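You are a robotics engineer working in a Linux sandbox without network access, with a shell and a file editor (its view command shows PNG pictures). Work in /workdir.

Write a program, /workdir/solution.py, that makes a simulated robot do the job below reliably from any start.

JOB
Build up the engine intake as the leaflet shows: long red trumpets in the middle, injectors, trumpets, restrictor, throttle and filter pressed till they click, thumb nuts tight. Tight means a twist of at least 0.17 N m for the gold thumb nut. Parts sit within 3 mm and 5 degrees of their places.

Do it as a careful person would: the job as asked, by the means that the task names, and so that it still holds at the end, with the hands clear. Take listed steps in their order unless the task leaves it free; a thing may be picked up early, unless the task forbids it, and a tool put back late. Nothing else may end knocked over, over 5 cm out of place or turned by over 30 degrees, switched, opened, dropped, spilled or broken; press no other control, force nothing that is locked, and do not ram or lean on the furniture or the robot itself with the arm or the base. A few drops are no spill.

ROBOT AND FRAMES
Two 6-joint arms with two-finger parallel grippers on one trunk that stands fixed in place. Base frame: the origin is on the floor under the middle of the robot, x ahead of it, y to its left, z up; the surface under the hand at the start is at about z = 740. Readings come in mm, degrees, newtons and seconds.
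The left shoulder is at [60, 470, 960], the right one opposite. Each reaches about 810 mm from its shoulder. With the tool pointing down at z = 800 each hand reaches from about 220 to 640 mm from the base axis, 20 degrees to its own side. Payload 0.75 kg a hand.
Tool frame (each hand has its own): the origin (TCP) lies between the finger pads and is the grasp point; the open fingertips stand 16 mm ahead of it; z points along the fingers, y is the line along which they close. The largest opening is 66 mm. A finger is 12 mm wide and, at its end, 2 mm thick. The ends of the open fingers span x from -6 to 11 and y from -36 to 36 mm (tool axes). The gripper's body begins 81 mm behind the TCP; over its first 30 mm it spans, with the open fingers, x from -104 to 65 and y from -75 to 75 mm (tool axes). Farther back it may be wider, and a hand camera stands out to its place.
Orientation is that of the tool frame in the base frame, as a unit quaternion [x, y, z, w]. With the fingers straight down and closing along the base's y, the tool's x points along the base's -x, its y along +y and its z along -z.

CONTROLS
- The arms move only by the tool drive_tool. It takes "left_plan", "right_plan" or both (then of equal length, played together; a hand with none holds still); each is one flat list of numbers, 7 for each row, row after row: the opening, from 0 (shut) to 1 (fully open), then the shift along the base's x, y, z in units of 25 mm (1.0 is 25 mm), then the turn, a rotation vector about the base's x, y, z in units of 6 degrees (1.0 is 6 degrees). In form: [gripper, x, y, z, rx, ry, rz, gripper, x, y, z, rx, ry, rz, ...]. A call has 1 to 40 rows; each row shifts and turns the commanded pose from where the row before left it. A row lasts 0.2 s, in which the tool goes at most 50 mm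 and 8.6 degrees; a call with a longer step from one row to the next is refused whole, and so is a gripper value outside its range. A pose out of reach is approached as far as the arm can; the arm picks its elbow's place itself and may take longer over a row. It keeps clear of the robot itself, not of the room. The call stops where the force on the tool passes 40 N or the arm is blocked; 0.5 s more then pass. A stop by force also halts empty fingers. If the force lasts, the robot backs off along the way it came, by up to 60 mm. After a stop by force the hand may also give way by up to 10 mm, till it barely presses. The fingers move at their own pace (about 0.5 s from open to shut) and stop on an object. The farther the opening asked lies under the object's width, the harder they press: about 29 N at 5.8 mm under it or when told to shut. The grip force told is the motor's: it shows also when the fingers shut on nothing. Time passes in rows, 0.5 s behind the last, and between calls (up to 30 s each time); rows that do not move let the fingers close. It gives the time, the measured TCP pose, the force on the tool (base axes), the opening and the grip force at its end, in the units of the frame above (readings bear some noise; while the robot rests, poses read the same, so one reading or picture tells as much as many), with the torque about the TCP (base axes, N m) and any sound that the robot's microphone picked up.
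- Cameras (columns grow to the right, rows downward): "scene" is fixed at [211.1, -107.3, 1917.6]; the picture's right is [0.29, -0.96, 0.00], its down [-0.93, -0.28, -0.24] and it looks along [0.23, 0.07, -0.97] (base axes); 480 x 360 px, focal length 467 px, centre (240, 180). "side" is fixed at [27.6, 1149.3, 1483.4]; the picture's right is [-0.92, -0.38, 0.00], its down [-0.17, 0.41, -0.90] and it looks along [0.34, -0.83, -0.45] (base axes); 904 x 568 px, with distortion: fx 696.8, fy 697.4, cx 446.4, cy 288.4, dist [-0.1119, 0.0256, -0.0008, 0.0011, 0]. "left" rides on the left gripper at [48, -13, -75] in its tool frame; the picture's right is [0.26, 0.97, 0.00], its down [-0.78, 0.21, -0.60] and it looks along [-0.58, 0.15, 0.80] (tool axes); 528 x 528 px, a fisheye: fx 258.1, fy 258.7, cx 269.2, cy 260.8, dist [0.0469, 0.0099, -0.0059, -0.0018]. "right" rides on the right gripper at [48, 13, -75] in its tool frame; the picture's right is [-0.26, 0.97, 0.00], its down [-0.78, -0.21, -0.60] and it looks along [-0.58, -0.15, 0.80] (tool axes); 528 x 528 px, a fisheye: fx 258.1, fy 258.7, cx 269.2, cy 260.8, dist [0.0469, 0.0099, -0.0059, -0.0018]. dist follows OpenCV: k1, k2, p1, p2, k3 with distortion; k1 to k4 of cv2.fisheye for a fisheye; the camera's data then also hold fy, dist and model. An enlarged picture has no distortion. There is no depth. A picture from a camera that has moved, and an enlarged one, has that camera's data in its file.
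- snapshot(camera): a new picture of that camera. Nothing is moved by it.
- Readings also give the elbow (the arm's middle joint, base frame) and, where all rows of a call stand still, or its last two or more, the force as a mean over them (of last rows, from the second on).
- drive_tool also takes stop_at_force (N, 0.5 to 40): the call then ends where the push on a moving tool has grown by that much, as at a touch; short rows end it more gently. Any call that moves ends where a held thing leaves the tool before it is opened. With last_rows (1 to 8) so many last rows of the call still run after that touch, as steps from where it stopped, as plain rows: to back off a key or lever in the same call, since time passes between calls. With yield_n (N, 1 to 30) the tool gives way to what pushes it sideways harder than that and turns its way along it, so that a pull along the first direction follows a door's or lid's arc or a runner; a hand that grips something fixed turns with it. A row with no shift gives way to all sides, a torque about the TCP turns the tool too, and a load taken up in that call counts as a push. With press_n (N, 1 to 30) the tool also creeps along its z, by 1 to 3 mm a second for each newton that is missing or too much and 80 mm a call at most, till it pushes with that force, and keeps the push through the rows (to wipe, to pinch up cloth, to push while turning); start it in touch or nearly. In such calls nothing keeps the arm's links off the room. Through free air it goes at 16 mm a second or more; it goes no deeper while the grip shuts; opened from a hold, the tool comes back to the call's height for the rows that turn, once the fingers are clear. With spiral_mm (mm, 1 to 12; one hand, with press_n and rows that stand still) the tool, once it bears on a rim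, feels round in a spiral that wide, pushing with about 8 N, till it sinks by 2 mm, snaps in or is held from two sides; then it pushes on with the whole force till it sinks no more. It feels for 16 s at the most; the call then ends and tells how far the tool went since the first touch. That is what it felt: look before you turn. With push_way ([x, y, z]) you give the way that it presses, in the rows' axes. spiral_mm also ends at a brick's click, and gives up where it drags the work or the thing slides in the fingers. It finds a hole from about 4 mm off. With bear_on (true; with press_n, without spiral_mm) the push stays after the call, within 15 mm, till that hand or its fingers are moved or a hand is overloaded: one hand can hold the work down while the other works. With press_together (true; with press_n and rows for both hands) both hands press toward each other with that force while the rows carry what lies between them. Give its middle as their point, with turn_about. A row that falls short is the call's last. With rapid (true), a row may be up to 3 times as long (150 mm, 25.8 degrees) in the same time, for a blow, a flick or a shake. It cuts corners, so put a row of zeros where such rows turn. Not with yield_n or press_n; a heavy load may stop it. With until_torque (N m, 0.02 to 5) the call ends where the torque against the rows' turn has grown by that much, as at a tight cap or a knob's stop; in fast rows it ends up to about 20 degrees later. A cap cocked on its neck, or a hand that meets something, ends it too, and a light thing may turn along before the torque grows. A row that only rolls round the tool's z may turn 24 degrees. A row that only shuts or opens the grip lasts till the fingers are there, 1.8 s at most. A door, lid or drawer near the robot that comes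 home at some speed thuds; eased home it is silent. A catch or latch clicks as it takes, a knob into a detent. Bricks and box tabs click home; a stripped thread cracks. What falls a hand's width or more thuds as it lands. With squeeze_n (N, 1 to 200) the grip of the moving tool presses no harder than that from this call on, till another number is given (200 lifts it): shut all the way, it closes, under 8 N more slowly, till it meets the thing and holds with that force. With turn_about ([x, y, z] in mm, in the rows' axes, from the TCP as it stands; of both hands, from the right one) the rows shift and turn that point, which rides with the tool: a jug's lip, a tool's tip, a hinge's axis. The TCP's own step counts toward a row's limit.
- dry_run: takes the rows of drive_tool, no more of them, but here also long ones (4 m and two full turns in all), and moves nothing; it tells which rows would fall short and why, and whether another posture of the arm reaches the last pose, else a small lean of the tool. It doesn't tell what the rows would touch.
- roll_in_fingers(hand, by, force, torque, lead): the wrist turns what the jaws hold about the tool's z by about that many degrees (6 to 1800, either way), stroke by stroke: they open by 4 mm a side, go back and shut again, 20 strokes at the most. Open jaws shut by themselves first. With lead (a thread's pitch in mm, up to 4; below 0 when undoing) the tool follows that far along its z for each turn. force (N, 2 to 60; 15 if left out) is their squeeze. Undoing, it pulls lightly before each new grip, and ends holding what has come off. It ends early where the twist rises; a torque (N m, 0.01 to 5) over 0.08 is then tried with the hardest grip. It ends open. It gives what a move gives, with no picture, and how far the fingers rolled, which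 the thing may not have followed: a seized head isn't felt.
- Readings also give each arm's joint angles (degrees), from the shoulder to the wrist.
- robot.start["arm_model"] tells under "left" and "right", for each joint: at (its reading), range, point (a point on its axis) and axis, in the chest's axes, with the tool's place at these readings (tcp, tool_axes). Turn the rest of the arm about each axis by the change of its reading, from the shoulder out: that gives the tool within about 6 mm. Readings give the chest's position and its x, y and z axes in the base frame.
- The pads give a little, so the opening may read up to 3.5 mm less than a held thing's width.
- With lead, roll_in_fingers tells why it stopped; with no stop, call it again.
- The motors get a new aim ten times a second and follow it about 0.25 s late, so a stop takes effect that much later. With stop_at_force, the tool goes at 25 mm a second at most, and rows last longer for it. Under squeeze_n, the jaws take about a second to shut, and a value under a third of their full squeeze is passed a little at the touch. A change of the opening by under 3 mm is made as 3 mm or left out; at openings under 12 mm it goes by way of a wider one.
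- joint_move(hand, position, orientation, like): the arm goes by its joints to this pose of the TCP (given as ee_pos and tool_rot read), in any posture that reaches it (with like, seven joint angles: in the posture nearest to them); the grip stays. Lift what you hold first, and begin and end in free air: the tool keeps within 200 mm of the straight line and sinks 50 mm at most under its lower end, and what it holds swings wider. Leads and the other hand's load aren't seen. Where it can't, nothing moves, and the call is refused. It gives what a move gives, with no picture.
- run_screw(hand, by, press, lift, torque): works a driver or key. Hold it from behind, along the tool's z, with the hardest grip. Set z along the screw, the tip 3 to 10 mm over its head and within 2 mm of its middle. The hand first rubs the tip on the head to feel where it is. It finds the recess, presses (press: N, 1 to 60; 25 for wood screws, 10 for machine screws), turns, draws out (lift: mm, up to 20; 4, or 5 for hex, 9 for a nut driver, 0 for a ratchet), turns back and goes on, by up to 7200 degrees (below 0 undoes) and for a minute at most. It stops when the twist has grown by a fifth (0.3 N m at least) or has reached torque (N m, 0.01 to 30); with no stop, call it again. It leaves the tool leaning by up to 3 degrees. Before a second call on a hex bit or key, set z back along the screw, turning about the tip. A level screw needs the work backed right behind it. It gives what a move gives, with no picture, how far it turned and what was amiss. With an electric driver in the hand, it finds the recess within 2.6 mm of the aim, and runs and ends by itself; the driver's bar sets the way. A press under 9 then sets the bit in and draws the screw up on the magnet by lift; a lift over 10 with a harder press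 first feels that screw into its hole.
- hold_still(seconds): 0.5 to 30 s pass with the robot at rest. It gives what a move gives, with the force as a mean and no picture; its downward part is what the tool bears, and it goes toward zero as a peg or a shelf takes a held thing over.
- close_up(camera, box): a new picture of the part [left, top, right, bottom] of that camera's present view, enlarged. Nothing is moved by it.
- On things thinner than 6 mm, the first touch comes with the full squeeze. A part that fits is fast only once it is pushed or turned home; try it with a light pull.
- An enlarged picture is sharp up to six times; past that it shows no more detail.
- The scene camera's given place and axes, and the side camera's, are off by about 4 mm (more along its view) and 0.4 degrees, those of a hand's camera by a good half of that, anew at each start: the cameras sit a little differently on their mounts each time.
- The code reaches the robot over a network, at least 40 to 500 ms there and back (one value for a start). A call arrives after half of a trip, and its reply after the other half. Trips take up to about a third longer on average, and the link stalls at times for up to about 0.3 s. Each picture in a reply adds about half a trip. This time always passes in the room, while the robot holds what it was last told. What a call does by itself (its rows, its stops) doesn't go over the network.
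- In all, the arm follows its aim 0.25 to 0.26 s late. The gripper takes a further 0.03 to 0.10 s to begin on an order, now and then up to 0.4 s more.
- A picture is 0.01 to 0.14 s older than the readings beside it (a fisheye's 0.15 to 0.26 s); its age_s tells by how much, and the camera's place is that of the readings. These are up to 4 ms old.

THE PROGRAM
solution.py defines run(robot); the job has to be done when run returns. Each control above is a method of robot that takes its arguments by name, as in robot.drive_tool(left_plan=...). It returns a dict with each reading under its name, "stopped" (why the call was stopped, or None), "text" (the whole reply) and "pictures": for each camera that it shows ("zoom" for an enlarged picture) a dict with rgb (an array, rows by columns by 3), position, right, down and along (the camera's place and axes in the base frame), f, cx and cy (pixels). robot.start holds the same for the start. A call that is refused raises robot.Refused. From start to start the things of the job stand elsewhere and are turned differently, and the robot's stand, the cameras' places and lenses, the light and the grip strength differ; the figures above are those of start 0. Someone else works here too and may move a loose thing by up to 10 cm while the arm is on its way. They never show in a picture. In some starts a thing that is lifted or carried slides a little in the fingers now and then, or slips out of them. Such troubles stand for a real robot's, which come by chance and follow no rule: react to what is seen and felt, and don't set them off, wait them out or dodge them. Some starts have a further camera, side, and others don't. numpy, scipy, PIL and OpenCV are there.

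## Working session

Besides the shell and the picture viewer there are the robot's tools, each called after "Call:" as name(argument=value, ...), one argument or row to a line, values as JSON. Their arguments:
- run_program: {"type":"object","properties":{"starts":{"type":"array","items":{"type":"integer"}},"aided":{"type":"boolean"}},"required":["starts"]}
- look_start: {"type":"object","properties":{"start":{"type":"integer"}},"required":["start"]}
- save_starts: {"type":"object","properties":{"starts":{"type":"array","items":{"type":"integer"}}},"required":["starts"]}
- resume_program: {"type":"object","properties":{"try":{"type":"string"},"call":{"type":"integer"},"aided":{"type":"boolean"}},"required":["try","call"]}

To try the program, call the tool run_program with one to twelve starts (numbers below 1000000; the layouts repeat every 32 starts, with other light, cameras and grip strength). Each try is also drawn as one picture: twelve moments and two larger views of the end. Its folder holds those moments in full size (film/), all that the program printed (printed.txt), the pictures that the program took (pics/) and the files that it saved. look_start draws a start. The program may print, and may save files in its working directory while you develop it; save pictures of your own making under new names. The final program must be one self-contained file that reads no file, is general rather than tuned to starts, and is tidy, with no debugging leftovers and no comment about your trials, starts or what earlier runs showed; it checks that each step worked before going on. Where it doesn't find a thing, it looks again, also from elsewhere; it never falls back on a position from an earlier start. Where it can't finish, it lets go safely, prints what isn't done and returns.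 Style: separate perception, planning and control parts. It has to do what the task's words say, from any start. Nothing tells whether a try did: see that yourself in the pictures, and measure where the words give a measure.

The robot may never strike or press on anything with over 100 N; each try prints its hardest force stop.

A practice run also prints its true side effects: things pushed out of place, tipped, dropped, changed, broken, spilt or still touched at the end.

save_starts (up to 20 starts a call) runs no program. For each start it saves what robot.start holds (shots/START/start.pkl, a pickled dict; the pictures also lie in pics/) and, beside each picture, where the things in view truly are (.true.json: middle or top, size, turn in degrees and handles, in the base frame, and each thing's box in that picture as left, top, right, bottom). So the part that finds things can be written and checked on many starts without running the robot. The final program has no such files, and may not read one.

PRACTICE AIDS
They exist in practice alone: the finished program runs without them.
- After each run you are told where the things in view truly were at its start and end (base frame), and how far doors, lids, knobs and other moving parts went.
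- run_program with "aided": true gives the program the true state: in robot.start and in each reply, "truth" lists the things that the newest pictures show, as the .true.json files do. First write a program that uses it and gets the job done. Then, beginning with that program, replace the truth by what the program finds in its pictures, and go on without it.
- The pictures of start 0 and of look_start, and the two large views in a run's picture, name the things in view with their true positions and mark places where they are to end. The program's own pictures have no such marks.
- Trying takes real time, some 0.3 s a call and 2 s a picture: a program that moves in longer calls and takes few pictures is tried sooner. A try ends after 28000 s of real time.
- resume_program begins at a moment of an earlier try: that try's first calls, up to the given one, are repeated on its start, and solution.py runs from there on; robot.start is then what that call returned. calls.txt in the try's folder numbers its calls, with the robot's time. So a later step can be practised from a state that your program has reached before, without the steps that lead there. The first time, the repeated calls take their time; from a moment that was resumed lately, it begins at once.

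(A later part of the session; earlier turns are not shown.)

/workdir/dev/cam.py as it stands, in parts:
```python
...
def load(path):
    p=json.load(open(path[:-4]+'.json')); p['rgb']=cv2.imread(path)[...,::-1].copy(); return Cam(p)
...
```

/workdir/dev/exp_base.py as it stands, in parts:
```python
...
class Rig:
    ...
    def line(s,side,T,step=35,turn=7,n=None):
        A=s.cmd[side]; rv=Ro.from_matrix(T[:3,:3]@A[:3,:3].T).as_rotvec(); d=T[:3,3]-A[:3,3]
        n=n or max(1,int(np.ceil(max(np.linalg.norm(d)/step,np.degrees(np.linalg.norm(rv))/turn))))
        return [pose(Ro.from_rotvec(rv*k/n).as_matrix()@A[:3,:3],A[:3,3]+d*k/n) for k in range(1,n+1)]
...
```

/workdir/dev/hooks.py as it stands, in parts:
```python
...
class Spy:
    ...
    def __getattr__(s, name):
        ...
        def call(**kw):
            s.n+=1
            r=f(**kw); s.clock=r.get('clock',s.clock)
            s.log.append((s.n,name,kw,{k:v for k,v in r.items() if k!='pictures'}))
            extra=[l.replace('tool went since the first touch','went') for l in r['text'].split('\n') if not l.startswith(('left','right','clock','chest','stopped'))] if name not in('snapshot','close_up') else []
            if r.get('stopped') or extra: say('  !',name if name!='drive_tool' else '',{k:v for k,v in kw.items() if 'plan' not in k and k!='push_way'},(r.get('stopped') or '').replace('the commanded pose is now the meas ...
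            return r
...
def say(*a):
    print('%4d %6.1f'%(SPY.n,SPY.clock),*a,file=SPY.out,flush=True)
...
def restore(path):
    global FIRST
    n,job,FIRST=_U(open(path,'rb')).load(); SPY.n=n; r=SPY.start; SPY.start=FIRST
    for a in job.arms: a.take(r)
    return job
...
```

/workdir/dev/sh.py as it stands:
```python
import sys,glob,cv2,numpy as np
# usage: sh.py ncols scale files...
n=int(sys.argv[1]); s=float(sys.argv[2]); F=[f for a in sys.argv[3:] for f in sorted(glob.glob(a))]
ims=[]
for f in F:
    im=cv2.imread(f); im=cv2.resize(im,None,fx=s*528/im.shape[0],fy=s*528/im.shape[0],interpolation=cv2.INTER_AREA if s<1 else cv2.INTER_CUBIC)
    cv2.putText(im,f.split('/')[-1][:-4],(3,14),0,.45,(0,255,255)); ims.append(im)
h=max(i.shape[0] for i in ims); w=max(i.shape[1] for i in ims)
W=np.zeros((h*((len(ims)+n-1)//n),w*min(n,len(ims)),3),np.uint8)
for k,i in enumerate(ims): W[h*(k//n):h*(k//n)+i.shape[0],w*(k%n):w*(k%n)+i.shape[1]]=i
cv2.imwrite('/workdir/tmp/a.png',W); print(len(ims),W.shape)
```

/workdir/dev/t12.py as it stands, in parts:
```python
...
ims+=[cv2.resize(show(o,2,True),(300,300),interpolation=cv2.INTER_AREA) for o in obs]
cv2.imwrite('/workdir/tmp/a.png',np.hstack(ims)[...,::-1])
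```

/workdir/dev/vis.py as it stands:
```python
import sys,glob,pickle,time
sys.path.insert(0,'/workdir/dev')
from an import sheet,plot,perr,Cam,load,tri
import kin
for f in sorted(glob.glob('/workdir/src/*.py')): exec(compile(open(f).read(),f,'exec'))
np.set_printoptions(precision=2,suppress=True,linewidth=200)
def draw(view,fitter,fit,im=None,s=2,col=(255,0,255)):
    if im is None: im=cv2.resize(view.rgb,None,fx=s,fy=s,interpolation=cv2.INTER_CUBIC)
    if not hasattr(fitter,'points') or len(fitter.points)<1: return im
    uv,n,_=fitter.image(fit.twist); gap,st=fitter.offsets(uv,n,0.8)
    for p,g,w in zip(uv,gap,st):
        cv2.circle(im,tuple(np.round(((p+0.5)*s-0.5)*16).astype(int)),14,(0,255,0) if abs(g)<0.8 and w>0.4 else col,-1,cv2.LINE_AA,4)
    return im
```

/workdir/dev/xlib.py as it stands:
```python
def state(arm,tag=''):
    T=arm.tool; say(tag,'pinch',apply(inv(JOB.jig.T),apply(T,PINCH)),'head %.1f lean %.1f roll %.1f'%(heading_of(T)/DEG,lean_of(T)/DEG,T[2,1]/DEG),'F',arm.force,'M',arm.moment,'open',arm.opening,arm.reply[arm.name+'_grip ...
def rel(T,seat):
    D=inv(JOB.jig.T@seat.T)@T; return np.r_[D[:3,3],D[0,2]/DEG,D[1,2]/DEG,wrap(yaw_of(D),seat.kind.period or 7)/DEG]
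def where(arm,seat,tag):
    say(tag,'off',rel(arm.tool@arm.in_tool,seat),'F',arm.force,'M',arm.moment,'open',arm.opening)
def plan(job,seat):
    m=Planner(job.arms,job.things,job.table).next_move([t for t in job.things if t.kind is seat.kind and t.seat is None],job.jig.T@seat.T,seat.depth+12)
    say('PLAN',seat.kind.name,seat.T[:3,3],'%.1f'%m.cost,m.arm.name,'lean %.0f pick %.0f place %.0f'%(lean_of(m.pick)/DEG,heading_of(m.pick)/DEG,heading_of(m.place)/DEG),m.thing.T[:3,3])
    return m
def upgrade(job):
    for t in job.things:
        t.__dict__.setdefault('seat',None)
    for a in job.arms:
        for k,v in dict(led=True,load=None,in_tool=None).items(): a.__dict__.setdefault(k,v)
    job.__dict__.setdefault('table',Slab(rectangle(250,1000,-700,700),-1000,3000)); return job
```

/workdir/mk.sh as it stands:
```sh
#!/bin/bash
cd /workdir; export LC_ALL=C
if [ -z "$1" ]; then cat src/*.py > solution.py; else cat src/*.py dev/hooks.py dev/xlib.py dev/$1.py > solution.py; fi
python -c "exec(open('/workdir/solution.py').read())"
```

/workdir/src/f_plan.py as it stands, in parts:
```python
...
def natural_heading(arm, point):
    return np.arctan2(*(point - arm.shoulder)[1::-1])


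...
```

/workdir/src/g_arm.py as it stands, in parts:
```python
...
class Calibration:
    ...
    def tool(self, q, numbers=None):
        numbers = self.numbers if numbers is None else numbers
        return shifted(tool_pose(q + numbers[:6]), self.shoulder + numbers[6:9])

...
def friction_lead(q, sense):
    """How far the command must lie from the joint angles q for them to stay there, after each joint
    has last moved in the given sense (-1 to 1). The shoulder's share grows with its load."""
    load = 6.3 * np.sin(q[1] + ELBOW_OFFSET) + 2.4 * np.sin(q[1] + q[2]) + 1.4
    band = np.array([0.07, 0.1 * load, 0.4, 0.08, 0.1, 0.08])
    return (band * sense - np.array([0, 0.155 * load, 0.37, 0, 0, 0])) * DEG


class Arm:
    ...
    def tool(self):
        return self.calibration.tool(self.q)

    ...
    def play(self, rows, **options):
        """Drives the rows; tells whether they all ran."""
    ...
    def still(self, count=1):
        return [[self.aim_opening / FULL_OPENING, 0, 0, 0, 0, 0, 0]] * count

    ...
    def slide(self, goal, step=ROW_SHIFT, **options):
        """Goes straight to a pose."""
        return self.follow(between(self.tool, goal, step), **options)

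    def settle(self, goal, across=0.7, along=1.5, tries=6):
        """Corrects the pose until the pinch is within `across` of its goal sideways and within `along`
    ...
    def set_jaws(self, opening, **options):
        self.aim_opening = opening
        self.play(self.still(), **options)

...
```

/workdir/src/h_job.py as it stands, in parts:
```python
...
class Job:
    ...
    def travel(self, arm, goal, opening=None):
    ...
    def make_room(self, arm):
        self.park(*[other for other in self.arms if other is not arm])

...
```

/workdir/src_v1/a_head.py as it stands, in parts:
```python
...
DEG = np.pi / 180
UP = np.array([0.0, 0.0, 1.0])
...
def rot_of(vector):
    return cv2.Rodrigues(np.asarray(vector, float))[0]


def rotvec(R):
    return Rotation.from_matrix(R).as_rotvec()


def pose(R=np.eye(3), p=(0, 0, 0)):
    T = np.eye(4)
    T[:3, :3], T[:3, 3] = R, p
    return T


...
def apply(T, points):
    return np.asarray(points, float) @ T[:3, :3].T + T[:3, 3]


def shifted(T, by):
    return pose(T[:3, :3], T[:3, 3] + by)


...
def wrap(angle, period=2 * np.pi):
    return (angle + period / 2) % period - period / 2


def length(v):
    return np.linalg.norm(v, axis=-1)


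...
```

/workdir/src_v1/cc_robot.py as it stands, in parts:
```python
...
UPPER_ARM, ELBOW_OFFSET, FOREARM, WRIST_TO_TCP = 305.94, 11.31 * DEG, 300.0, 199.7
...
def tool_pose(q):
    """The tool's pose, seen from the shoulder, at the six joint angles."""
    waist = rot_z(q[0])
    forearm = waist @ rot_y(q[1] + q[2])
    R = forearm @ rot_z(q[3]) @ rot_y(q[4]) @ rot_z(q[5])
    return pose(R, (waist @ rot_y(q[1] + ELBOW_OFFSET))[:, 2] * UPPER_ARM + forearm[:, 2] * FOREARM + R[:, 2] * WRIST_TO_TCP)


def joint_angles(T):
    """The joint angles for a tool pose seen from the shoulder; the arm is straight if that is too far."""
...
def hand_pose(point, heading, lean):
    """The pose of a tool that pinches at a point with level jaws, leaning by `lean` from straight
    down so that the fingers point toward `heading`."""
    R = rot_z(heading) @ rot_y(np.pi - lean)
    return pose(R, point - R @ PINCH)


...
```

View /workdir/runs/013_start0/film.png

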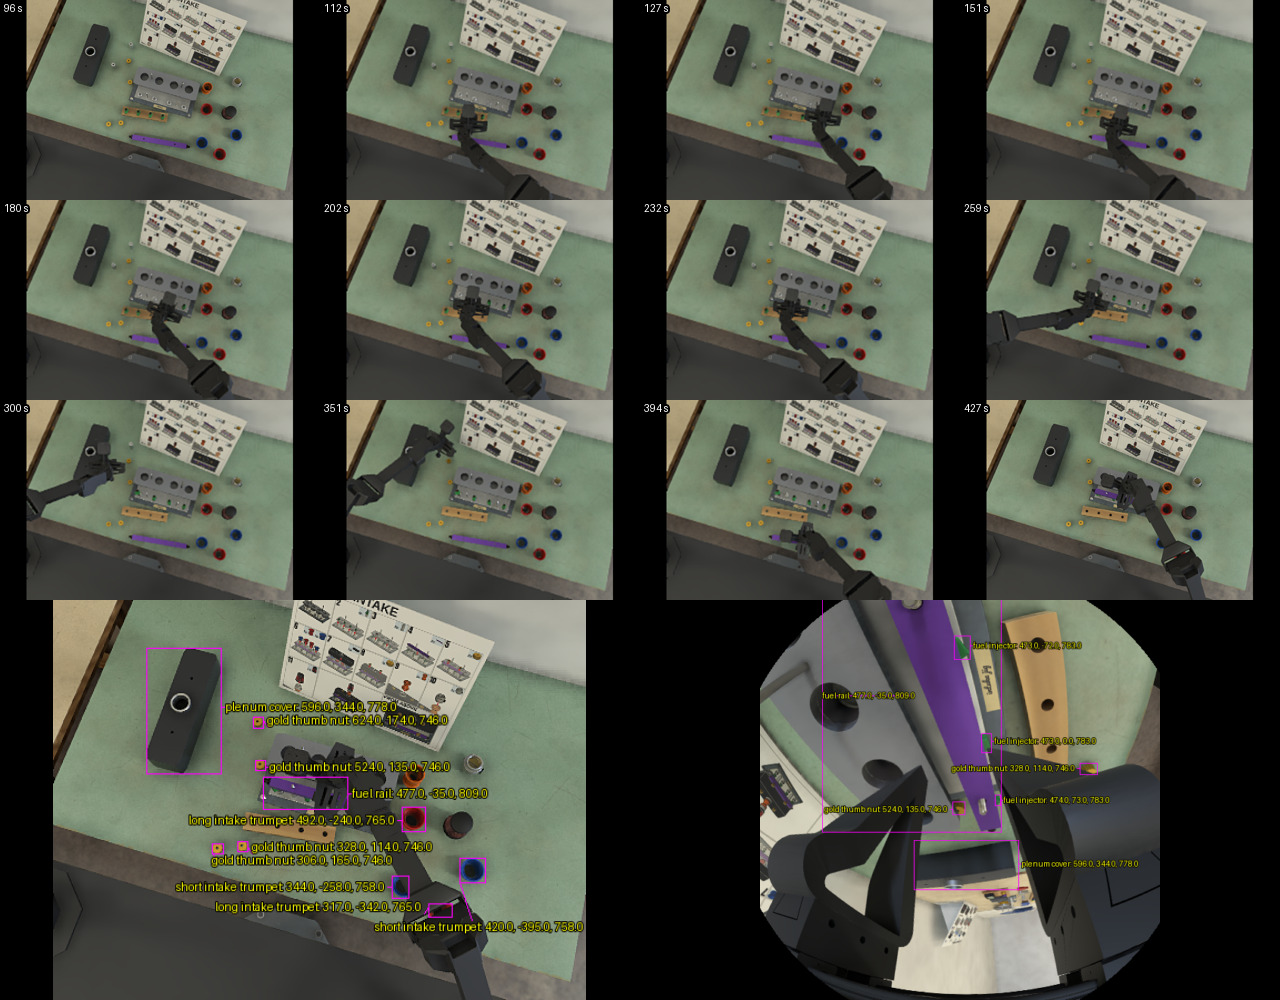

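```bash
cd /workdir/dev && cat > k1.py <<'EOF'
from vis import *
from scipy.optimize import least_squares
def jac(q):
    T=tool_pose(q); return np.array([np.r_[(tool_pose(q+1e-6*e)[:3,3]-T[:3,3])/1000,rotvec(tool_pose(q+1e-6*e)[:3,:3]@T[:3,:3].T)]*1e6 for e in np.eye(6)]).T
def st(r,n):
    T=pose(Rotation.from_quat(r[n+'_tool_rot']).as_matrix(),np.array(r[n+'_ee_pos'])-(60,470 if n=='left' else -470,960)); q=joint_angles(T)
    return q,-jac(q).T@np.r_[r[n+'_force'],r[n+'_moment']]
def pairs(run):
    L=pickle.load(open(f'/workdir/runs/{run}/calls.pkl','rb')); out=[]; last={}
    for n,name,kw,r in L:
        if name!='drive_tool': continue
        for a in ('left','right'):
            if a+'_plan' in kw:
                s=st(r,a)
                if a in last and not r['stopped'] and not any(k in kw for k in('press_n','yield_n')):
                    rows=np.reshape(kw[a+'_plan'],(-1,7)); R=np.eye(3)
                    for w in rows: R=rot_of(w[4:]*6*DEG)@R
                    if min(s[0][4],last[a][0][4])>15*DEG: out.append((last[a],s,R,rows[:,1:4].sum(0)*25,run,n))
                last[a]=s
    return out
def feats(q): return np.array([np.sin(q[1]+ELBOW_OFFSET),np.sin(q[1]+q[2]),-0+np.hypot(*tool_pose(q)[:2,2])*np.cos(np.arctan2(tool_pose(q)[1,2],tool_pose(q)[0,2])-q[0])])
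def lead(s,p):
    q,tau=s; f=feats(q); g=np.zeros(6); g[1]=p[6:9]@f; g[2]=p[9:11]@f[1:]
    return (tau*p[:6]+g)*DEG
def res(p,D):
    o=[]
    for a,b,R,d,*_ in D:
        C=tool_pose(a[0]+lead(a,p)); C=pose(R@C[:3,:3],C[:3,3]+d); o.append(wrap(joint_angles(C)-b[0]-lead(b,p))/DEG)
    return np.array(o)
if __name__=='__main__':
    D=[d for r in sys.argv[1:] for d in pairs(r)]; print(len(D))
    p0=np.r_[.2,.2,.2,1,1,1,np.zeros(5)]
    r=least_squares(lambda p:res(p,D).ravel(),p0,loss='soft_l1',f_scale=.05); np.set_printoptions(precision=3)
    print(r.x); E=res(r.x,D); print('med',np.median(abs(E),0),'p90',np.percentile(abs(E),90,0),'max',abs(E).max(0))
    T=np.array([d[1][1] for d in D]); print('tau pct',np.percentile(T,[5,25,50,75,95],0))
    for d,e in zip(D,E):
        if abs(e).max()>0.6: print(d[4:],e)
EOF
python k1.py 011_start0 013_start0
```

```text
211
[ 0.025  0.187  0.045  0.109  0.036  1.208 -0.08  -0.098 -0.972 -0.658 -0.011]
med [0.111 0.185 0.187 0.24  0.278 0.296] p90 [0.307 1.032 0.841 0.747 0.727 0.823] max [3.355 1.879 4.729 8.003 4.939 6.344]
tau pct [[-1.081 -3.029 -4.424 -0.427 -3.51  -0.09 ]
 [-0.213 -0.99  -3.088 -0.239 -1.903 -0.057]
 [ 0.175 -0.053 -1.37  -0.085 -0.854 -0.001]
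 [ 0.68   1.047  0.928  0.078  0.158  0.051]
 [ 1.397  2.156  2.994  0.378  1.838  0.09 ]]
('011_start0', 14) [ 0.122  0.51  -0.601 -0.03   0.538  0.18 ]
('011_start0', 16) [ 0.223 -1.136 -0.214 -0.794  1.302  0.202]
('011_start0', 18) [ 0.045 -0.083  0.867  0.253 -0.727 -0.779]
('011_start0', 20) [-0.107  1.391 -0.916  0.278  0.389  0.496]
('011_start0', 22) [-0.333 -0.692  0.114  0.64   0.229 -0.648]
('011_start0', 24) [-0.202  1.461 -1.48   0.162  0.886  0.048]
('011_start0', 26) [ 0.495 -0.604 -0.155  0.091  0.21   0.113]
('011_start0', 27) [-0.656  0.474 -0.5    0.225  0.354 -0.778]
('011_start0', 29) [ 0.154  0.226 -0.523 -0.017  1.086  0.222]
('011_start0', 31) [-0.496 -1.068  0.16   1.347  1.489 -1.446]
('011_start0', 35) [ 0.128  0.765 -0.151 -0.249 -0.005 -0.291]
('011_start0', 37) [ 0.044 -1.202 -0.014 -0.438 -0.109  0.771]
('011_start0', 39) [ 0.441  1.271  0.323 -1.518 -0.831  0.808]
('011_start0', 41) [-0.621 -0.125 -0.359 -0.061  0.564 -0.366]
('011_start0', 43) [ 0.381  0.716 -0.868 -1.257  0.121  1.68 ]
('011_start0', 45) [ 0.1    0.04  -0.002  0.855  0.132 -0.906]
('011_start0', 47) [ 0.375 -0.531  0.5   -0.947  0.198  1.137]
('011_start0', 54) [ 0.076  1.211 -0.964 -0.688  0.285  0.353]
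('011_start0', 57) [-0.137 -0.461  0.698  0.121 -0.191  0.045]
('011_start0', 62) [ 0.137 -0.39   0.907  0.274 -0.346 -0.215]
('011_start0', 66) [-0.288  0.738 -0.498  0.44   0.543 -0.407]
('011_start0', 67) [-0.102 -0.51   0.559 -0.003 -0.976 -0.296]
('011_start0', 69) [ 0.133  0.774 -1.002  0.25   1.102 -0.007]
('011_start0', 72) [-0.103 -0.007 -0.185  0.862  0.677 -0.365]
('011_start0', 77) [-0.011 -1.083  0.29  -1.224 -0.033  1.166]
('011_start0', 78) [-0.114  0.052  0.017  0.264 -0.188 -0.644]
('011_start0', 81) [-0.249  0.962 -0.008  0.745 -0.357 -0.316]
('011_start0', 93) [ 0.178  0.304 -0.866 -0.468  0.883  0.231]
('011_start0', 97) [-0.16  -0.128 -0.841 -0.223  1.311  0.989]
('011_start0', 104) [ 0.094  0.003  0.634  0.187 -0.402 -0.005]
('011_start0', 116) [ 0.23  -0.166  0.068 -0.584  0.632  0.845]
('011_start0', 120) [ 0.069 -0.018 -0.157 -0.564  0.254  1.038]
('011_start0', 134) [-0.427  0.402 -0.784  2.119  0.161 -2.116]
('011_start0', 136) [-0.068 -0.181  0.046 -0.597 -0.124  0.803]
('011_start0', 148) [-0.122  0.463 -0.054  1.301  0.445 -0.774]
('011_start0', 153) [-0.01   0.158 -0.169 -0.518  0.366  0.623]
('011_start0', 156) [ 0.064 -1.517  0.529  0.087 -0.138 -0.112]
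('011_start0', 157) [ 0.279  0.11   0.321 -0.355 -0.622  0.454]
('011_start0', 161) [-0.488 -0.087  0.381  2.21  -0.339 -2.003]
('011_start0', 164) [-0.122  1.504  0.122  0.632 -0.307  0.272]
('011_start0', 169) [-0.324 -1.361  0.493  0.598  0.087 -0.182]
('011_start0', 172) [-0.453  1.371 -0.091  4.51  -0.942 -4.637]
('011_start0', 176) [ 0.189 -0.283 -0.048  0.821  0.291 -0.948]
('011_start0', 179) [ 0.083 -0.085 -0.394 -0.15   0.803  0.465]
('013_start0', 45) [-0.256  0.063 -0.638 -0.134 -0.058  0.06 ]
('013_start0', 46) [-0.165  0.127  0.02  -0.457  0.094  0.681]
('013_start0', 48) [ 0.026 -0.908  0.072  0.29   0.285 -0.805]
('013_start0', 50) [ 0.082  1.441 -0.147 -0.441 -0.285  0.927]
('013_start0', 58) [ 0.328 -0.184  0.128 -0.395 -0.061  0.682]
('013_start0', 65) [-0.033  0.867 -0.61   0.226  0.203 -0.165]
('013_start0', 70) [-0.05  -0.133  0.584 -1.353 -0.466  0.883]
('013_start0', 71) [ 0.256 -1.118 -0.05   0.551  0.464 -0.253]
('013_start0', 73) [-0.272  0.491  0.357  0.115 -0.843 -0.343]
('013_start0', 83) [-0.067  1.38   0.246  0.131 -0.057  0.058]
('013_start0', 84) [-0.133 -1.879 -0.709 -1.196 -0.476 -0.669]
('013_start0', 86) [-0.033  0.824 -0.222  0.115  0.052 -0.247]
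('013_start0', 88) [ 0.024  0.445 -0.699 -0.076 -0.024  0.148]
('013_start0', 94) [ 0.034 -0.957 -0.031  0.28  -0.093 -0.239]
('013_start0', 96) [ 0.103  0.955  0.201 -0.047  0.018 -0.035]
('013_start0', 99) [-0.048  0.355 -0.416 -0.709  0.337  0.75 ]
('013_start0', 100) [-0.307 -0.073 -0.078  0.773 -0.169 -0.877]
('013_start0', 108) [-0.034  0.855  0.157 -0.132 -0.044 -0.083]
('013_start0', 109) [ 0.296 -1.338 -1.496 -0.153  0.066 -0.349]
('013_start0', 111) [-0.65  -0.404  2.466 -0.599 -1.596 -1.093]
('013_start0', 114) [ 0.077 -0.306 -0.161 -0.714 -0.385  1.264]
('013_start0', 117) [-0.221 -0.41  -0.42  -0.476  0.732  0.412]
('013_start0', 119) [-0.276  0.25   0.958  0.948 -0.357 -0.723]
('013_start0', 122) [ 0.068  0.273 -0.722 -0.527  0.186  0.349]
('013_start0', 127) [ 0.213  1.204  0.361  0.126 -0.086 -0.828]
('013_start0', 128) [-3.355  0.088 -4.729 -8.003  4.939  6.344]
('013_start0', 131) [-1.208  0.325  0.915  0.219 -0.459 -0.571]
('013_start0', 133) [ 0.187 -0.745  0.755  0.16  -0.385 -0.147]
('013_start0', 134) [ 0.003  0.166  0.041  0.446  0.016 -0.712]
('013_start0', 136) [ 0.027 -0.109 -0.089 -0.825 -0.017  1.271]
('013_start0', 137) [-0.019 -0.465 -0.741  0.122  0.391 -0.116]
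('013_start0', 139) [-0.113  0.633  1.11   0.562 -0.953  0.048]
('013_start0', 142) [ 0.008 -0.197  0.826  0.213 -0.182 -0.182]
('013_start0', 143) [-0.097 -0.47   0.931 -0.005 -0.521  0.154]
('013_start0', 144) [ 0.003 -1.296 -0.356  0.14   0.157  0.11 ]
('013_start0', 145) [-0.007  1.207 -0.03   0.131  0.028 -0.198]
('013_start0', 146) [ 0.047 -0.489  1.263 -0.447 -0.934  0.189]
('013_start0', 147) [ 0.053 -0.463 -0.884 -0.041  0.615 -0.043]
('013_start0', 148) [-0.087  0.631  0.571  0.102 -0.05  -0.075]
('013_start0', 153) [-0.013  0.102 -0.726  0.096  1.134 -0.505]
('013_start0', 154) [ 0.015 -1.032  0.252 -0.397 -0.513  0.098]
('013_start0', 156) [ 0.129  0.808  1.109 -0.853 -0.843  0.536]
('013_start0', 160) [ 0.029 -0.185 -0.223 -0.393  0.63   0.272]
('013_start0', 166) [-0.041 -1.093  0.242  0.511 -0.267 -0.616]
('013_start0', 168) [-0.275  0.824  0.869  0.747 -0.698 -0.443]
('013_start0', 173) [ 0.011  0.273 -0.644  0.006  0.571  0.118]
('013_start0', 182) [ 0.015  0.32   0.157 -0.612  0.563 -0.104]
('013_start0', 183) [-0.045 -0.585 -0.621  0.356  0.344 -0.56 ]
('013_start0', 186) [ 0.692  0.098  1.131 -0.281 -0.884  0.195]
('013_start0', 187) [-0.705 -0.309  0.233  0.5   -0.179 -1.284]
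('013_start0', 189) [ 0.181 -0.105  0.144 -0.495 -0.02   0.823]
('013_start0', 193) [ 0.111 -0.025  0.051 -0.593 -0.068  0.639]
('013_start0', 194) [-0.118 -0.199  0.025  0.749  0.037 -0.638]
('013_start0', 197) [ 0.12  -0.015  0.896  0.051 -0.07   0.1  ]
('013_start0', 202) [ 0.03   0.022 -0.077 -0.     0.622  0.18 ]
('013_start0', 208) [ 0.012  0.652 -0.433 -0.017  2.078  0.302]
('013_start0', 209) [-0.138 -0.776 -0.425 -0.03   0.1   -0.153]
```

```bash
cd /workdir && cat > dev/x4.py <<'EOF'
def jac(q):
    T=tool_pose(q); return np.array([np.r_[(tool_pose(q+1e-6*e)[:3,3]-T[:3,3])/1000,rotvec(tool_pose(q+1e-6*e)[:3,:3]@T[:3,:3].T)]*1e6 for e in np.eye(6)]).T
def main(robot):
    global JOB
    job=JOB=upgrade(restore('/workdir/runs/011_start0/cp_cal.pkl')); D=[]
    KQ=np.array([43,265,227,10.4,37,10.4])
    for arm,P,dh,lean in ((job.arms[0],(0,70,118),0,30),(job.arms[0],(-78,70,80),50,30),(job.arms[1],(-78,-70,80),20,15)):
        job.make_room(arm); p=apply(job.jig.T,P); T=hand_pose(p,natural_heading(arm,p)+dh*DEG,lean*DEG)
        job.travel(arm,shifted(T,30*UP),25); arm.slide(T,10); arm.settle(T); arm.set_jaws(0,squeeze_n=200); state(arm,'held')
        q0=arm.q; c0=q0+friction_lead(q0,arm.sense); C=tool_pose(c0); J=jac(q0)
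        for F in [(0,0,-8),(0,0,-16),(0,0,-24),(0,0,-12),(0,0,0),(0,0,10),(0,0,0),(8,0,0),(16,0,0),(0,0,0),(-8,0,0),(-16,0,0),(0,0,0),(0,8,0),(0,16,0),(0,0,0),(0,-8,0),(0,-16,0),(0,0,0)]:
            dq=J[:3].T@np.array(F,float)/KQ; dq=np.clip(dq,-.12,.12); N=tool_pose(c0+dq)
            sh,tu=N[:3,3]-C[:3,3],rotvec(N[:3,:3]@C[:3,:3].T); k=int(max(length(sh)/12,length(tu)/(3*DEG)))+1
            ok=arm.play([[0,*sh/25/k,*tu/(6*DEG)/k]]*k+arm.still(3)); C=N
            w=np.r_[arm.reply[arm.name+'_mean force'],arm.moment]; D.append((arm.q,c0+dq,w,F))
            say(F,w,(c0+dq-arm.q)/DEG,(arm.tool[:3,3]-T[:3,3]).round(1))
            if not ok: break
        arm.set_jaws(25); arm.slide(shifted(arm.tool,40*UP),12)
    pickle.dump(D,open('stiff.pkl','wb'))
EOF
./mk.sh x4
```

```text
(no output)
```

Call:
resume_program(
  try="011_start0",
  call=42,
)

```text
start 0: the program ran to its end; ended at 205 s after 54 calls; force stops 1, the hardest at 48 N; side effects: none; picture: runs/014_start0/film.png
truly, at the start (base frame, mm): rail pillar middle [574.0, 230.0, 763.0], turned -113.0 degrees; rail pillar middle [697.0, 183.0, 763.0], turned -118.0 degrees; fuel rail middle [296.0, -78.0, 749.0], turned -83.0 degrees; plenum cover middle [596.0, 344.0, 778.0], turned 1.0 degrees; fuel injector middle [383.0, 102.0, 773.0], turned -83.0 degrees; fuel injector middle [390.0, 48.0, 773.0], turned -83.0 degrees; fuel injector middle [396.0, -7.0, 773.0], turned -83.0 degrees; fuel injector middle [403.0, -61.0, 773.0], turned -83.0 degrees; gold thumb nut middle [328.0, 114.0, 746.0], turned -94.0 degrees; gold thumb nut middle [306.0, 165.0, 746.0], turned -103.0 degrees; short intake trumpet middle [344.0, -258.0, 758.0], turned -93.0 degrees; long intake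 trumpet middle [317.0, -342.0, 765.0], turned -124.0 degrees; long intake trumpet middle [492.0, -240.0, 765.0], turned -101.0 degrees; short intake trumpet middle [420.0, -395.0, 758.0], turned -108.0 degrees; gold thumb nut middle [524.0, 135.0, 746.0], turned -76.0 degrees; gold thumb nut middle [624.0, 174.0, 746.0], turned -63.0 degrees
truly, at the end (base frame, mm): rail pillar middle [574.0, 230.0, 763.0], turned -113.0 degrees; rail pillar middle [697.0, 183.0, 763.0], turned -118.0 degrees; fuel rail middle [296.0, -78.0, 749.0], turned -83.0 degrees; plenum cover middle [596.0, 344.0, 778.0], turned 1.0 degrees; fuel injector middle [383.0, 102.0, 773.0], turned -83.0 degrees; fuel injector middle [390.0, 48.0, 773.0], turned -83.0 degrees; fuel injector middle [396.0, -7.0, 773.0], turned -83.0 degrees; fuel injector middle [403.0, -61.0, 773.0], turned -83.0 degrees; gold thumb nut middle [328.0, 114.0, 746.0], turned -94.0 degrees; gold thumb nut middle [306.0, 165.0, 746.0], turned -103.0 degrees; short intake trumpet middle [344.0, -258.0, 758.0], turned -93.0 degrees; long intake trumpet middle [317.0, -342.0, 765.0], turned -124.0 degrees; long intake trumpet middle [492.0, -240.0, 765.0], turned -101.0 degrees; short intake trumpet middle [420.0, -395.0, 758.0], turned -108.0 degrees; gold thumb nut middle [524.0, 135.0, 746.0], turned -76.0 degrees; gold thumb nut middle [624.0, 174.0, 746.0], turned -63.0 degrees
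real 43s
```

```bash
cd /workdir && cut -c1-220 runs/014_start0/log.txt
```

```text
  48  110.6 held pinch [ -0.28  69.15 117.22] head -41.4 lean 30.7 roll 0.2 F [-10.4   9.5   1.9] M [-0.44 -0.08 -0.02] open 5.3 28.3
  49  112.5 (0, 0, -8) [-3.27  3.19  7.7  -0.29 -0.4  -0.02] [-0.08  0.37  1.44 -0.08  0.49  0.09] [-0.3 -0.8 -1. ]
  50  114.3 (0, 0, -16) [ 7.83 -6.92 16.09 -0.34 -0.55  0.01] [-0.14  1.64  1.91  0.05  2.21 -0.17] [-0.3 -0.8 -1. ]
  51  116.2 (0, 0, -24) [ 15.16 -13.03  20.16  -0.09  -0.07   0.02] [-0.16  2.68  2.97 -0.01  3.11 -0.21] [-0.5 -0.7 -1. ]
  52  118.2 (0, 0, -12) [ 16.69 -14.19  13.63   0.07   0.08   0.03] [-0.13  1.09  1.48  0.13  1.57 -0.16] [-0.4 -0.8 -1. ]
  53  120.3 (0, 0, 0) [ 2.03 -1.37  4.13  0.26  0.4  -0.01] [-0.07 -0.52  0.04  0.03 -0.08  0.22] [-0.3 -0.8 -0.9]
  54  122.3 (0, 0, 10) [-18.05  15.97  -3.86  -0.05  -0.18  -0.01] [-0.08 -1.97 -0.9   0.31 -1.76  0.06] [-0.2 -0.8 -0.9]
  55  124.4 (0, 0, 0) [ 7.16 -6.3   8.16  0.33  0.44  0.  ] [-0.1  -0.48 -0.1   0.19  0.15 -0.01] [-0.2 -0.9 -1. ]
  56  127.0 (8, 0, 0) [-31.39  15.71   5.65  -0.6    0.52   0.03] [ 5.   -0.56 -0.58  2.02 -1.35  1.21] [-0.1 -0.3 -1.2]
  57  128.9   !  {} row 6 (left hand): the force on the tool passed its limit at 48 N (the readings are from after the stop); CMD=MEAS ['stops so far: 1, the hardest at 48 N']
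  57  128.9 (16, 0, 0) [-29.76   7.5   11.14   0.19   0.59  -0.04] [ 7.69 -0.68 -0.96  3.01 -2.74  1.74] [-0.5 -1.5 -0.9]
  58  130.2   !  {}  ['stops so far: 1, the hardest at 48 N']
  59  132.0   !  {}  ['stops so far: 1, the hardest at 48 N']
  60  134.5   !  {}  ['stops so far: 1, the hardest at 48 N']
  61  136.3   !  {}  ['stops so far: 1, the hardest at 48 N']
  62  137.6   !  {}  ['stops so far: 1, the hardest at 48 N']
  63  138.9   !  {}  ['stops so far: 1, the hardest at 48 N']
  64  140.2   !  {}  ['stops so far: 1, the hardest at 48 N']
  65  141.5   !  {}  ['stops so far: 1, the hardest at 48 N']
  66  142.7   !  {}  ['stops so far: 1, the hardest at 48 N']
  67  143.9   !  {}  ['stops so far: 1, the hardest at 48 N']
  68  145.2   !  {'squeeze_n': 200}  ['stops so far: 1, the hardest at 48 N']
  68  145.2 held pinch [-77.56  69.45  80.53] head 4.5 lean 29.8 roll 0.1 F [-4.1  3.8  4. ] M [0.31 0.23 0.15] open 5.3 29.0
  69  147.0   !  {}  ['stops so far: 1, the hardest at 48 N']
  69  147.0 (0, 0, -8) [ 3.68 -3.38 12.06  0.58 -0.33 -0.06] [-0.37  0.69 -0.04 -2.03  0.58 -0.84] [ 0.7 -0.6  0.4]
  70  149.0   !  {}  ['stops so far: 1, the hardest at 48 N']
  70  149.0 (0, 0, -16) [ 0.49  5.51 19.17  0.24 -0.49 -0.22] [-1.05  1.73  1.28 -2.53  0.6  -1.  ] [ 0.7 -0.3  0.4]
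  71  150.8   !  {}  ['stops so far: 1, the hardest at 48 N']
  71  150.8 (0, 0, -24) [ 12.02 -12.    29.96   0.41   0.21   0.17] [-1.07  2.77  1.91 -2.51  1.09 -0.88] [ 0.8 -0.4  0.2]
  72  152.9   !  {}  ['stops so far: 1, the hardest at 48 N']
  72  152.9 (0, 0, -12) [ 8.86 -8.33 17.89  0.35  0.46  0.24] [-0.99  1.28  0.74 -1.34  0.62 -0.37] [ 0.8 -0.3  0.4]
  73  154.9   !  {}  ['stops so far: 1, the hardest at 48 N']
  73  154.9 (0, 0, 0) [-2.8   3.79  3.83 -0.2   0.35  0.  ] [ 0.08 -0.55 -0.67  0.05 -0.26  0.53] [ 0.2 -0.6  0.3]
  74  157.0   !  {}  ['stops so far: 1, the hardest at 48 N']
  74  157.0 (0, 0, 10) [-13.28  13.17  -6.68  -0.66   0.49  -0.02] [ 0.64 -2.03 -1.68  2.38 -0.93  0.66] [-0.  -0.8  0.4]
  75  159.1   !  {}  ['stops so far: 1, the hardest at 48 N']
  75  159.1 (0, 0, 0) [-8.86  9.48  5.58 -0.06 -0.37 -0.07] [ 0.21 -0.77 -0.35 -0.32 -0.63  0.24] [ 0.3 -0.8  0.2]
  76  161.8   !  {}  ['stops so far: 1, the hardest at 48 N']
  76  161.8 (8, 0, 0) [-25.12  12.05   2.42  -0.65   0.53   0.01] [ 5.47 -0.66 -1.87  2.8  -0.59  0.95] [ 0.2 -0.3  0. ]
  77  163.6   !  {} row 5 (left hand): the arm was blocked (hand on something outside); CMD=MEAS ['stops so far: 2, the hardest at 48 N']
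  77  163.6 (16, 0, 0) [-29.3    8.     6.07  -0.1    0.16  -0.04] [ 7.75 -0.9  -2.    3.71 -1.44  1.32] [-0.2 -1.   0. ]
  78  164.9   !  {}  ['stops so far: 2, the hardest at 48 N']
  79  166.8   !  {}  ['stops so far: 2, the hardest at 48 N']
  80  172.6   !  {}  ['stops so far: 2, the hardest at 48 N']
  81  177.9   !  {}  ['stops so far: 2, the hardest at 48 N']
  82  179.8   !  {}  ['stops so far: 2, the hardest at 48 N']
  83  181.0   !  {}  ['stops so far: 2, the hardest at 48 N']
  84  182.3   !  {}  ['stops so far: 2, the hardest at 48 N']
  85  183.6   !  {'squeeze_n': 200}  ['stops so far: 2, the hardest at 48 N']
  85  183.6 held pinch [-77.93 -69.34  80.67] head 60.8 lean 14.9 roll 0.2 F [-11.8  -8.7  -0.2] M [-0.04 -0.53 -0.09] open 5.6 29.0
  86  185.5   !  {}  ['stops so far: 2, the hardest at 48 N']
  86  185.5 (0, 0, -8) [-3.71 -2.22  6.86  0.37 -0.23 -0.1 ] [-0.2   0.45 -0.03 -0.21  0.69 -0.22] [0.1 0.7 0.5]
  87  187.3   !  {}  ['stops so far: 2, the hardest at 48 N']
  87  187.3 (0, 0, -16) [-1.    0.69 13.86  0.63 -0.26 -0.11] [-0.28  1.38  0.66 -0.67  1.33 -0.32] [0.2 0.7 0.3]
  88  189.2   !  {}  ['stops so far: 2, the hardest at 48 N']
  88  189.2 (0, 0, -24) [ 7.43  8.59 20.24  0.28  0.06 -0.15] [-0.35  2.27  1.47 -1.14  1.76 -0.31] [0.1 0.7 0.2]
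  89  191.1   !  {}  ['stops so far: 2, the hardest at 48 N']
  89  191.1 (0, 0, -12) [ 3.75  3.86 12.39 -0.49  0.35  0.02] [-0.26  0.81  0.52 -0.36  0.76  0.08] [0.2 0.8 0.3]
  90  193.1   !  {}  ['stops so far: 2, the hardest at 48 N']
  90  193.1 (0, 0, 0) [-2.76 -1.42 -0.43  0.07 -0.44  0.01] [-0.18 -0.57 -0.53  0.46 -0.19  0.24] [0.  0.8 0.6]
  91  195.0   !  {}  ['stops so far: 2, the hardest at 48 N']
  91  195.0 (0, 0, 10) [-7.61 -6.53 -6.65 -0.17 -0.37  0.12] [-0.05 -1.74 -1.43  0.96 -0.93  0.28] [0.1 0.8 0.7]
  92  196.8   !  {}  ['stops so far: 2, the hardest at 48 N']
  92  196.8 (0, 0, 0) [ 7.25  5.93  4.18 -0.27  0.36  0.1 ] [-0.1  -0.52 -0.69  0.2   0.06  0.07] [0.2 0.7 0.5]
  93  199.3   !  {}  ['stops so far: 2, the hardest at 48 N']
  93  199.3 (8, 0, 0) [-22.27  -5.88   5.32   0.43   0.55  -0.14] [-4.35 -0.57 -1.36 -2.29 -1.69 -0.83] [0.4 0.2 0.6]
  94  201.4   !  {} row 7 (right hand): the arm was blocked (hand on something outside); CMD=MEAS ['stops so far: 3, the hardest at 48 N']
  94  201.4 (16, 0, 0) [-31.87  -4.65  13.44   0.02   0.28   0.03] [-8.08 -0.75 -1.76 -2.97 -3.61 -1.53] [-0.1  1.4  0.6]
  95  202.8   !  {}  ['stops so far: 3, the hardest at 48 N']
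  96  204.7   !  {}  ['stops so far: 3, the hardest at 48 N']
```

```bash
cd /workdir && sed -i "s/not l.startswith(('left','right','clock','chest','stopped'))/not l.startswith(('left','right','clock','chest','stopped','stops so'))/" dev/hooks.py && cd dev && cat > k2.py <<'EOF'
from k1 import *
D=pickle.load(open('/workdir/runs/014_start0/stiff.pkl','rb'))
E=np.array([(c-q)/DEG for q,c,w,F in D]); T=np.array([-jac(q).T@w for q,c,w,F in D]); ok=np.array([F!=(16,0,0) for q,c,w,F in D])
ims=[]
for j in range(6):
    A=np.c_[E[ok,j],np.ones(ok.sum())]; k=np.linalg.lstsq(A,T[ok,j],rcond=None)[0]; print(j,'K %.0f Nm/rad'%(k[0]/DEG),'c %.2f'%k[1],'rms %.2f'%np.std(T[ok,j]-A@k))
    im=np.full((260,260,3),255,np.uint8); x=(E[:,j]/abs(E[:,j]).max()*120+130).astype(int); y=(130-T[:,j]/abs(T[:,j]).max()*120).astype(int)
    for i in range(len(x)):
        col=[(255,0,0),(0,150,0),(0,0,255)][i//9]; cv2.circle(im,(x[i],y[i]),3,col,-1)
        if i%9: cv2.line(im,(x[i-1],y[i-1]),(x[i],y[i]),col)
    cv2.putText(im,'j%d %.1fdeg %.1fNm'%(j,abs(E[:,j]).max(),abs(T[:,j]).max()),(3,12),0,.45,(0,0,0)); cv2.line(im,(130,0),(130,260),(0,0,0)); cv2.line(im,(0,130),(260,130),(0,0,0)); ims.append(im)
cv2.imwrite('/workdir/tmp/a.png',np.vstack([np.hstack(ims[:3]),np.hstack(ims[3:])]))
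EOF
python k2.py
```

```text
0 K 68 Nm/rad c -0.08 rms 0.34
1 K 266 Nm/rad c 3.95 rms 1.62
2 K 263 Nm/rad c 1.81 rms 2.88
3 K 58 Nm/rad c -0.05 rms 0.25
4 K 129 Nm/rad c -0.33 rms 1.06
5 K 18 Nm/rad c 0.01 rms 0.09
```

View /workdir/tmp/a.png

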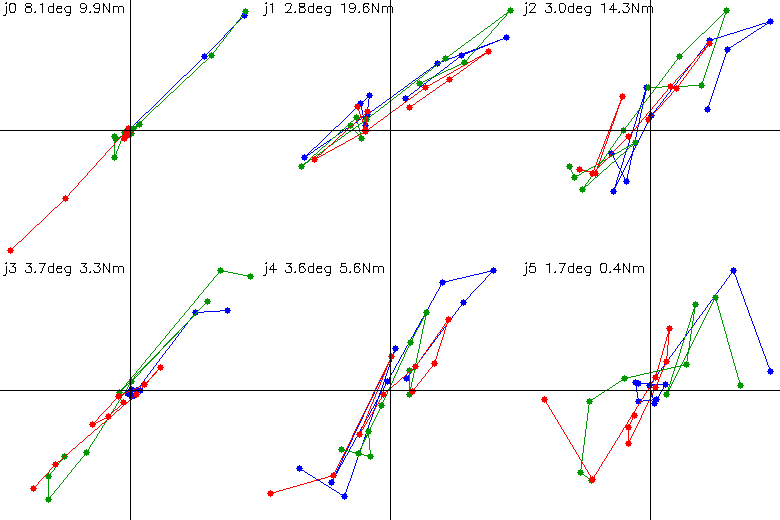

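```bash
cd /workdir; python dev/sh.py 3 0.8 'runs/013_start0/fits/0207*.jpg' 'runs/013_start0/fits/0210*.jpg' 'runs/013_start0/fits/0198*.jpg' 'runs/013_start0/fits/0140*.jpg' 'runs/013_start0/fits/0051*.jpg' 'runs/013_start0/fits/0141*.jpg'
```

```text
6 (844, 1266, 3)
```

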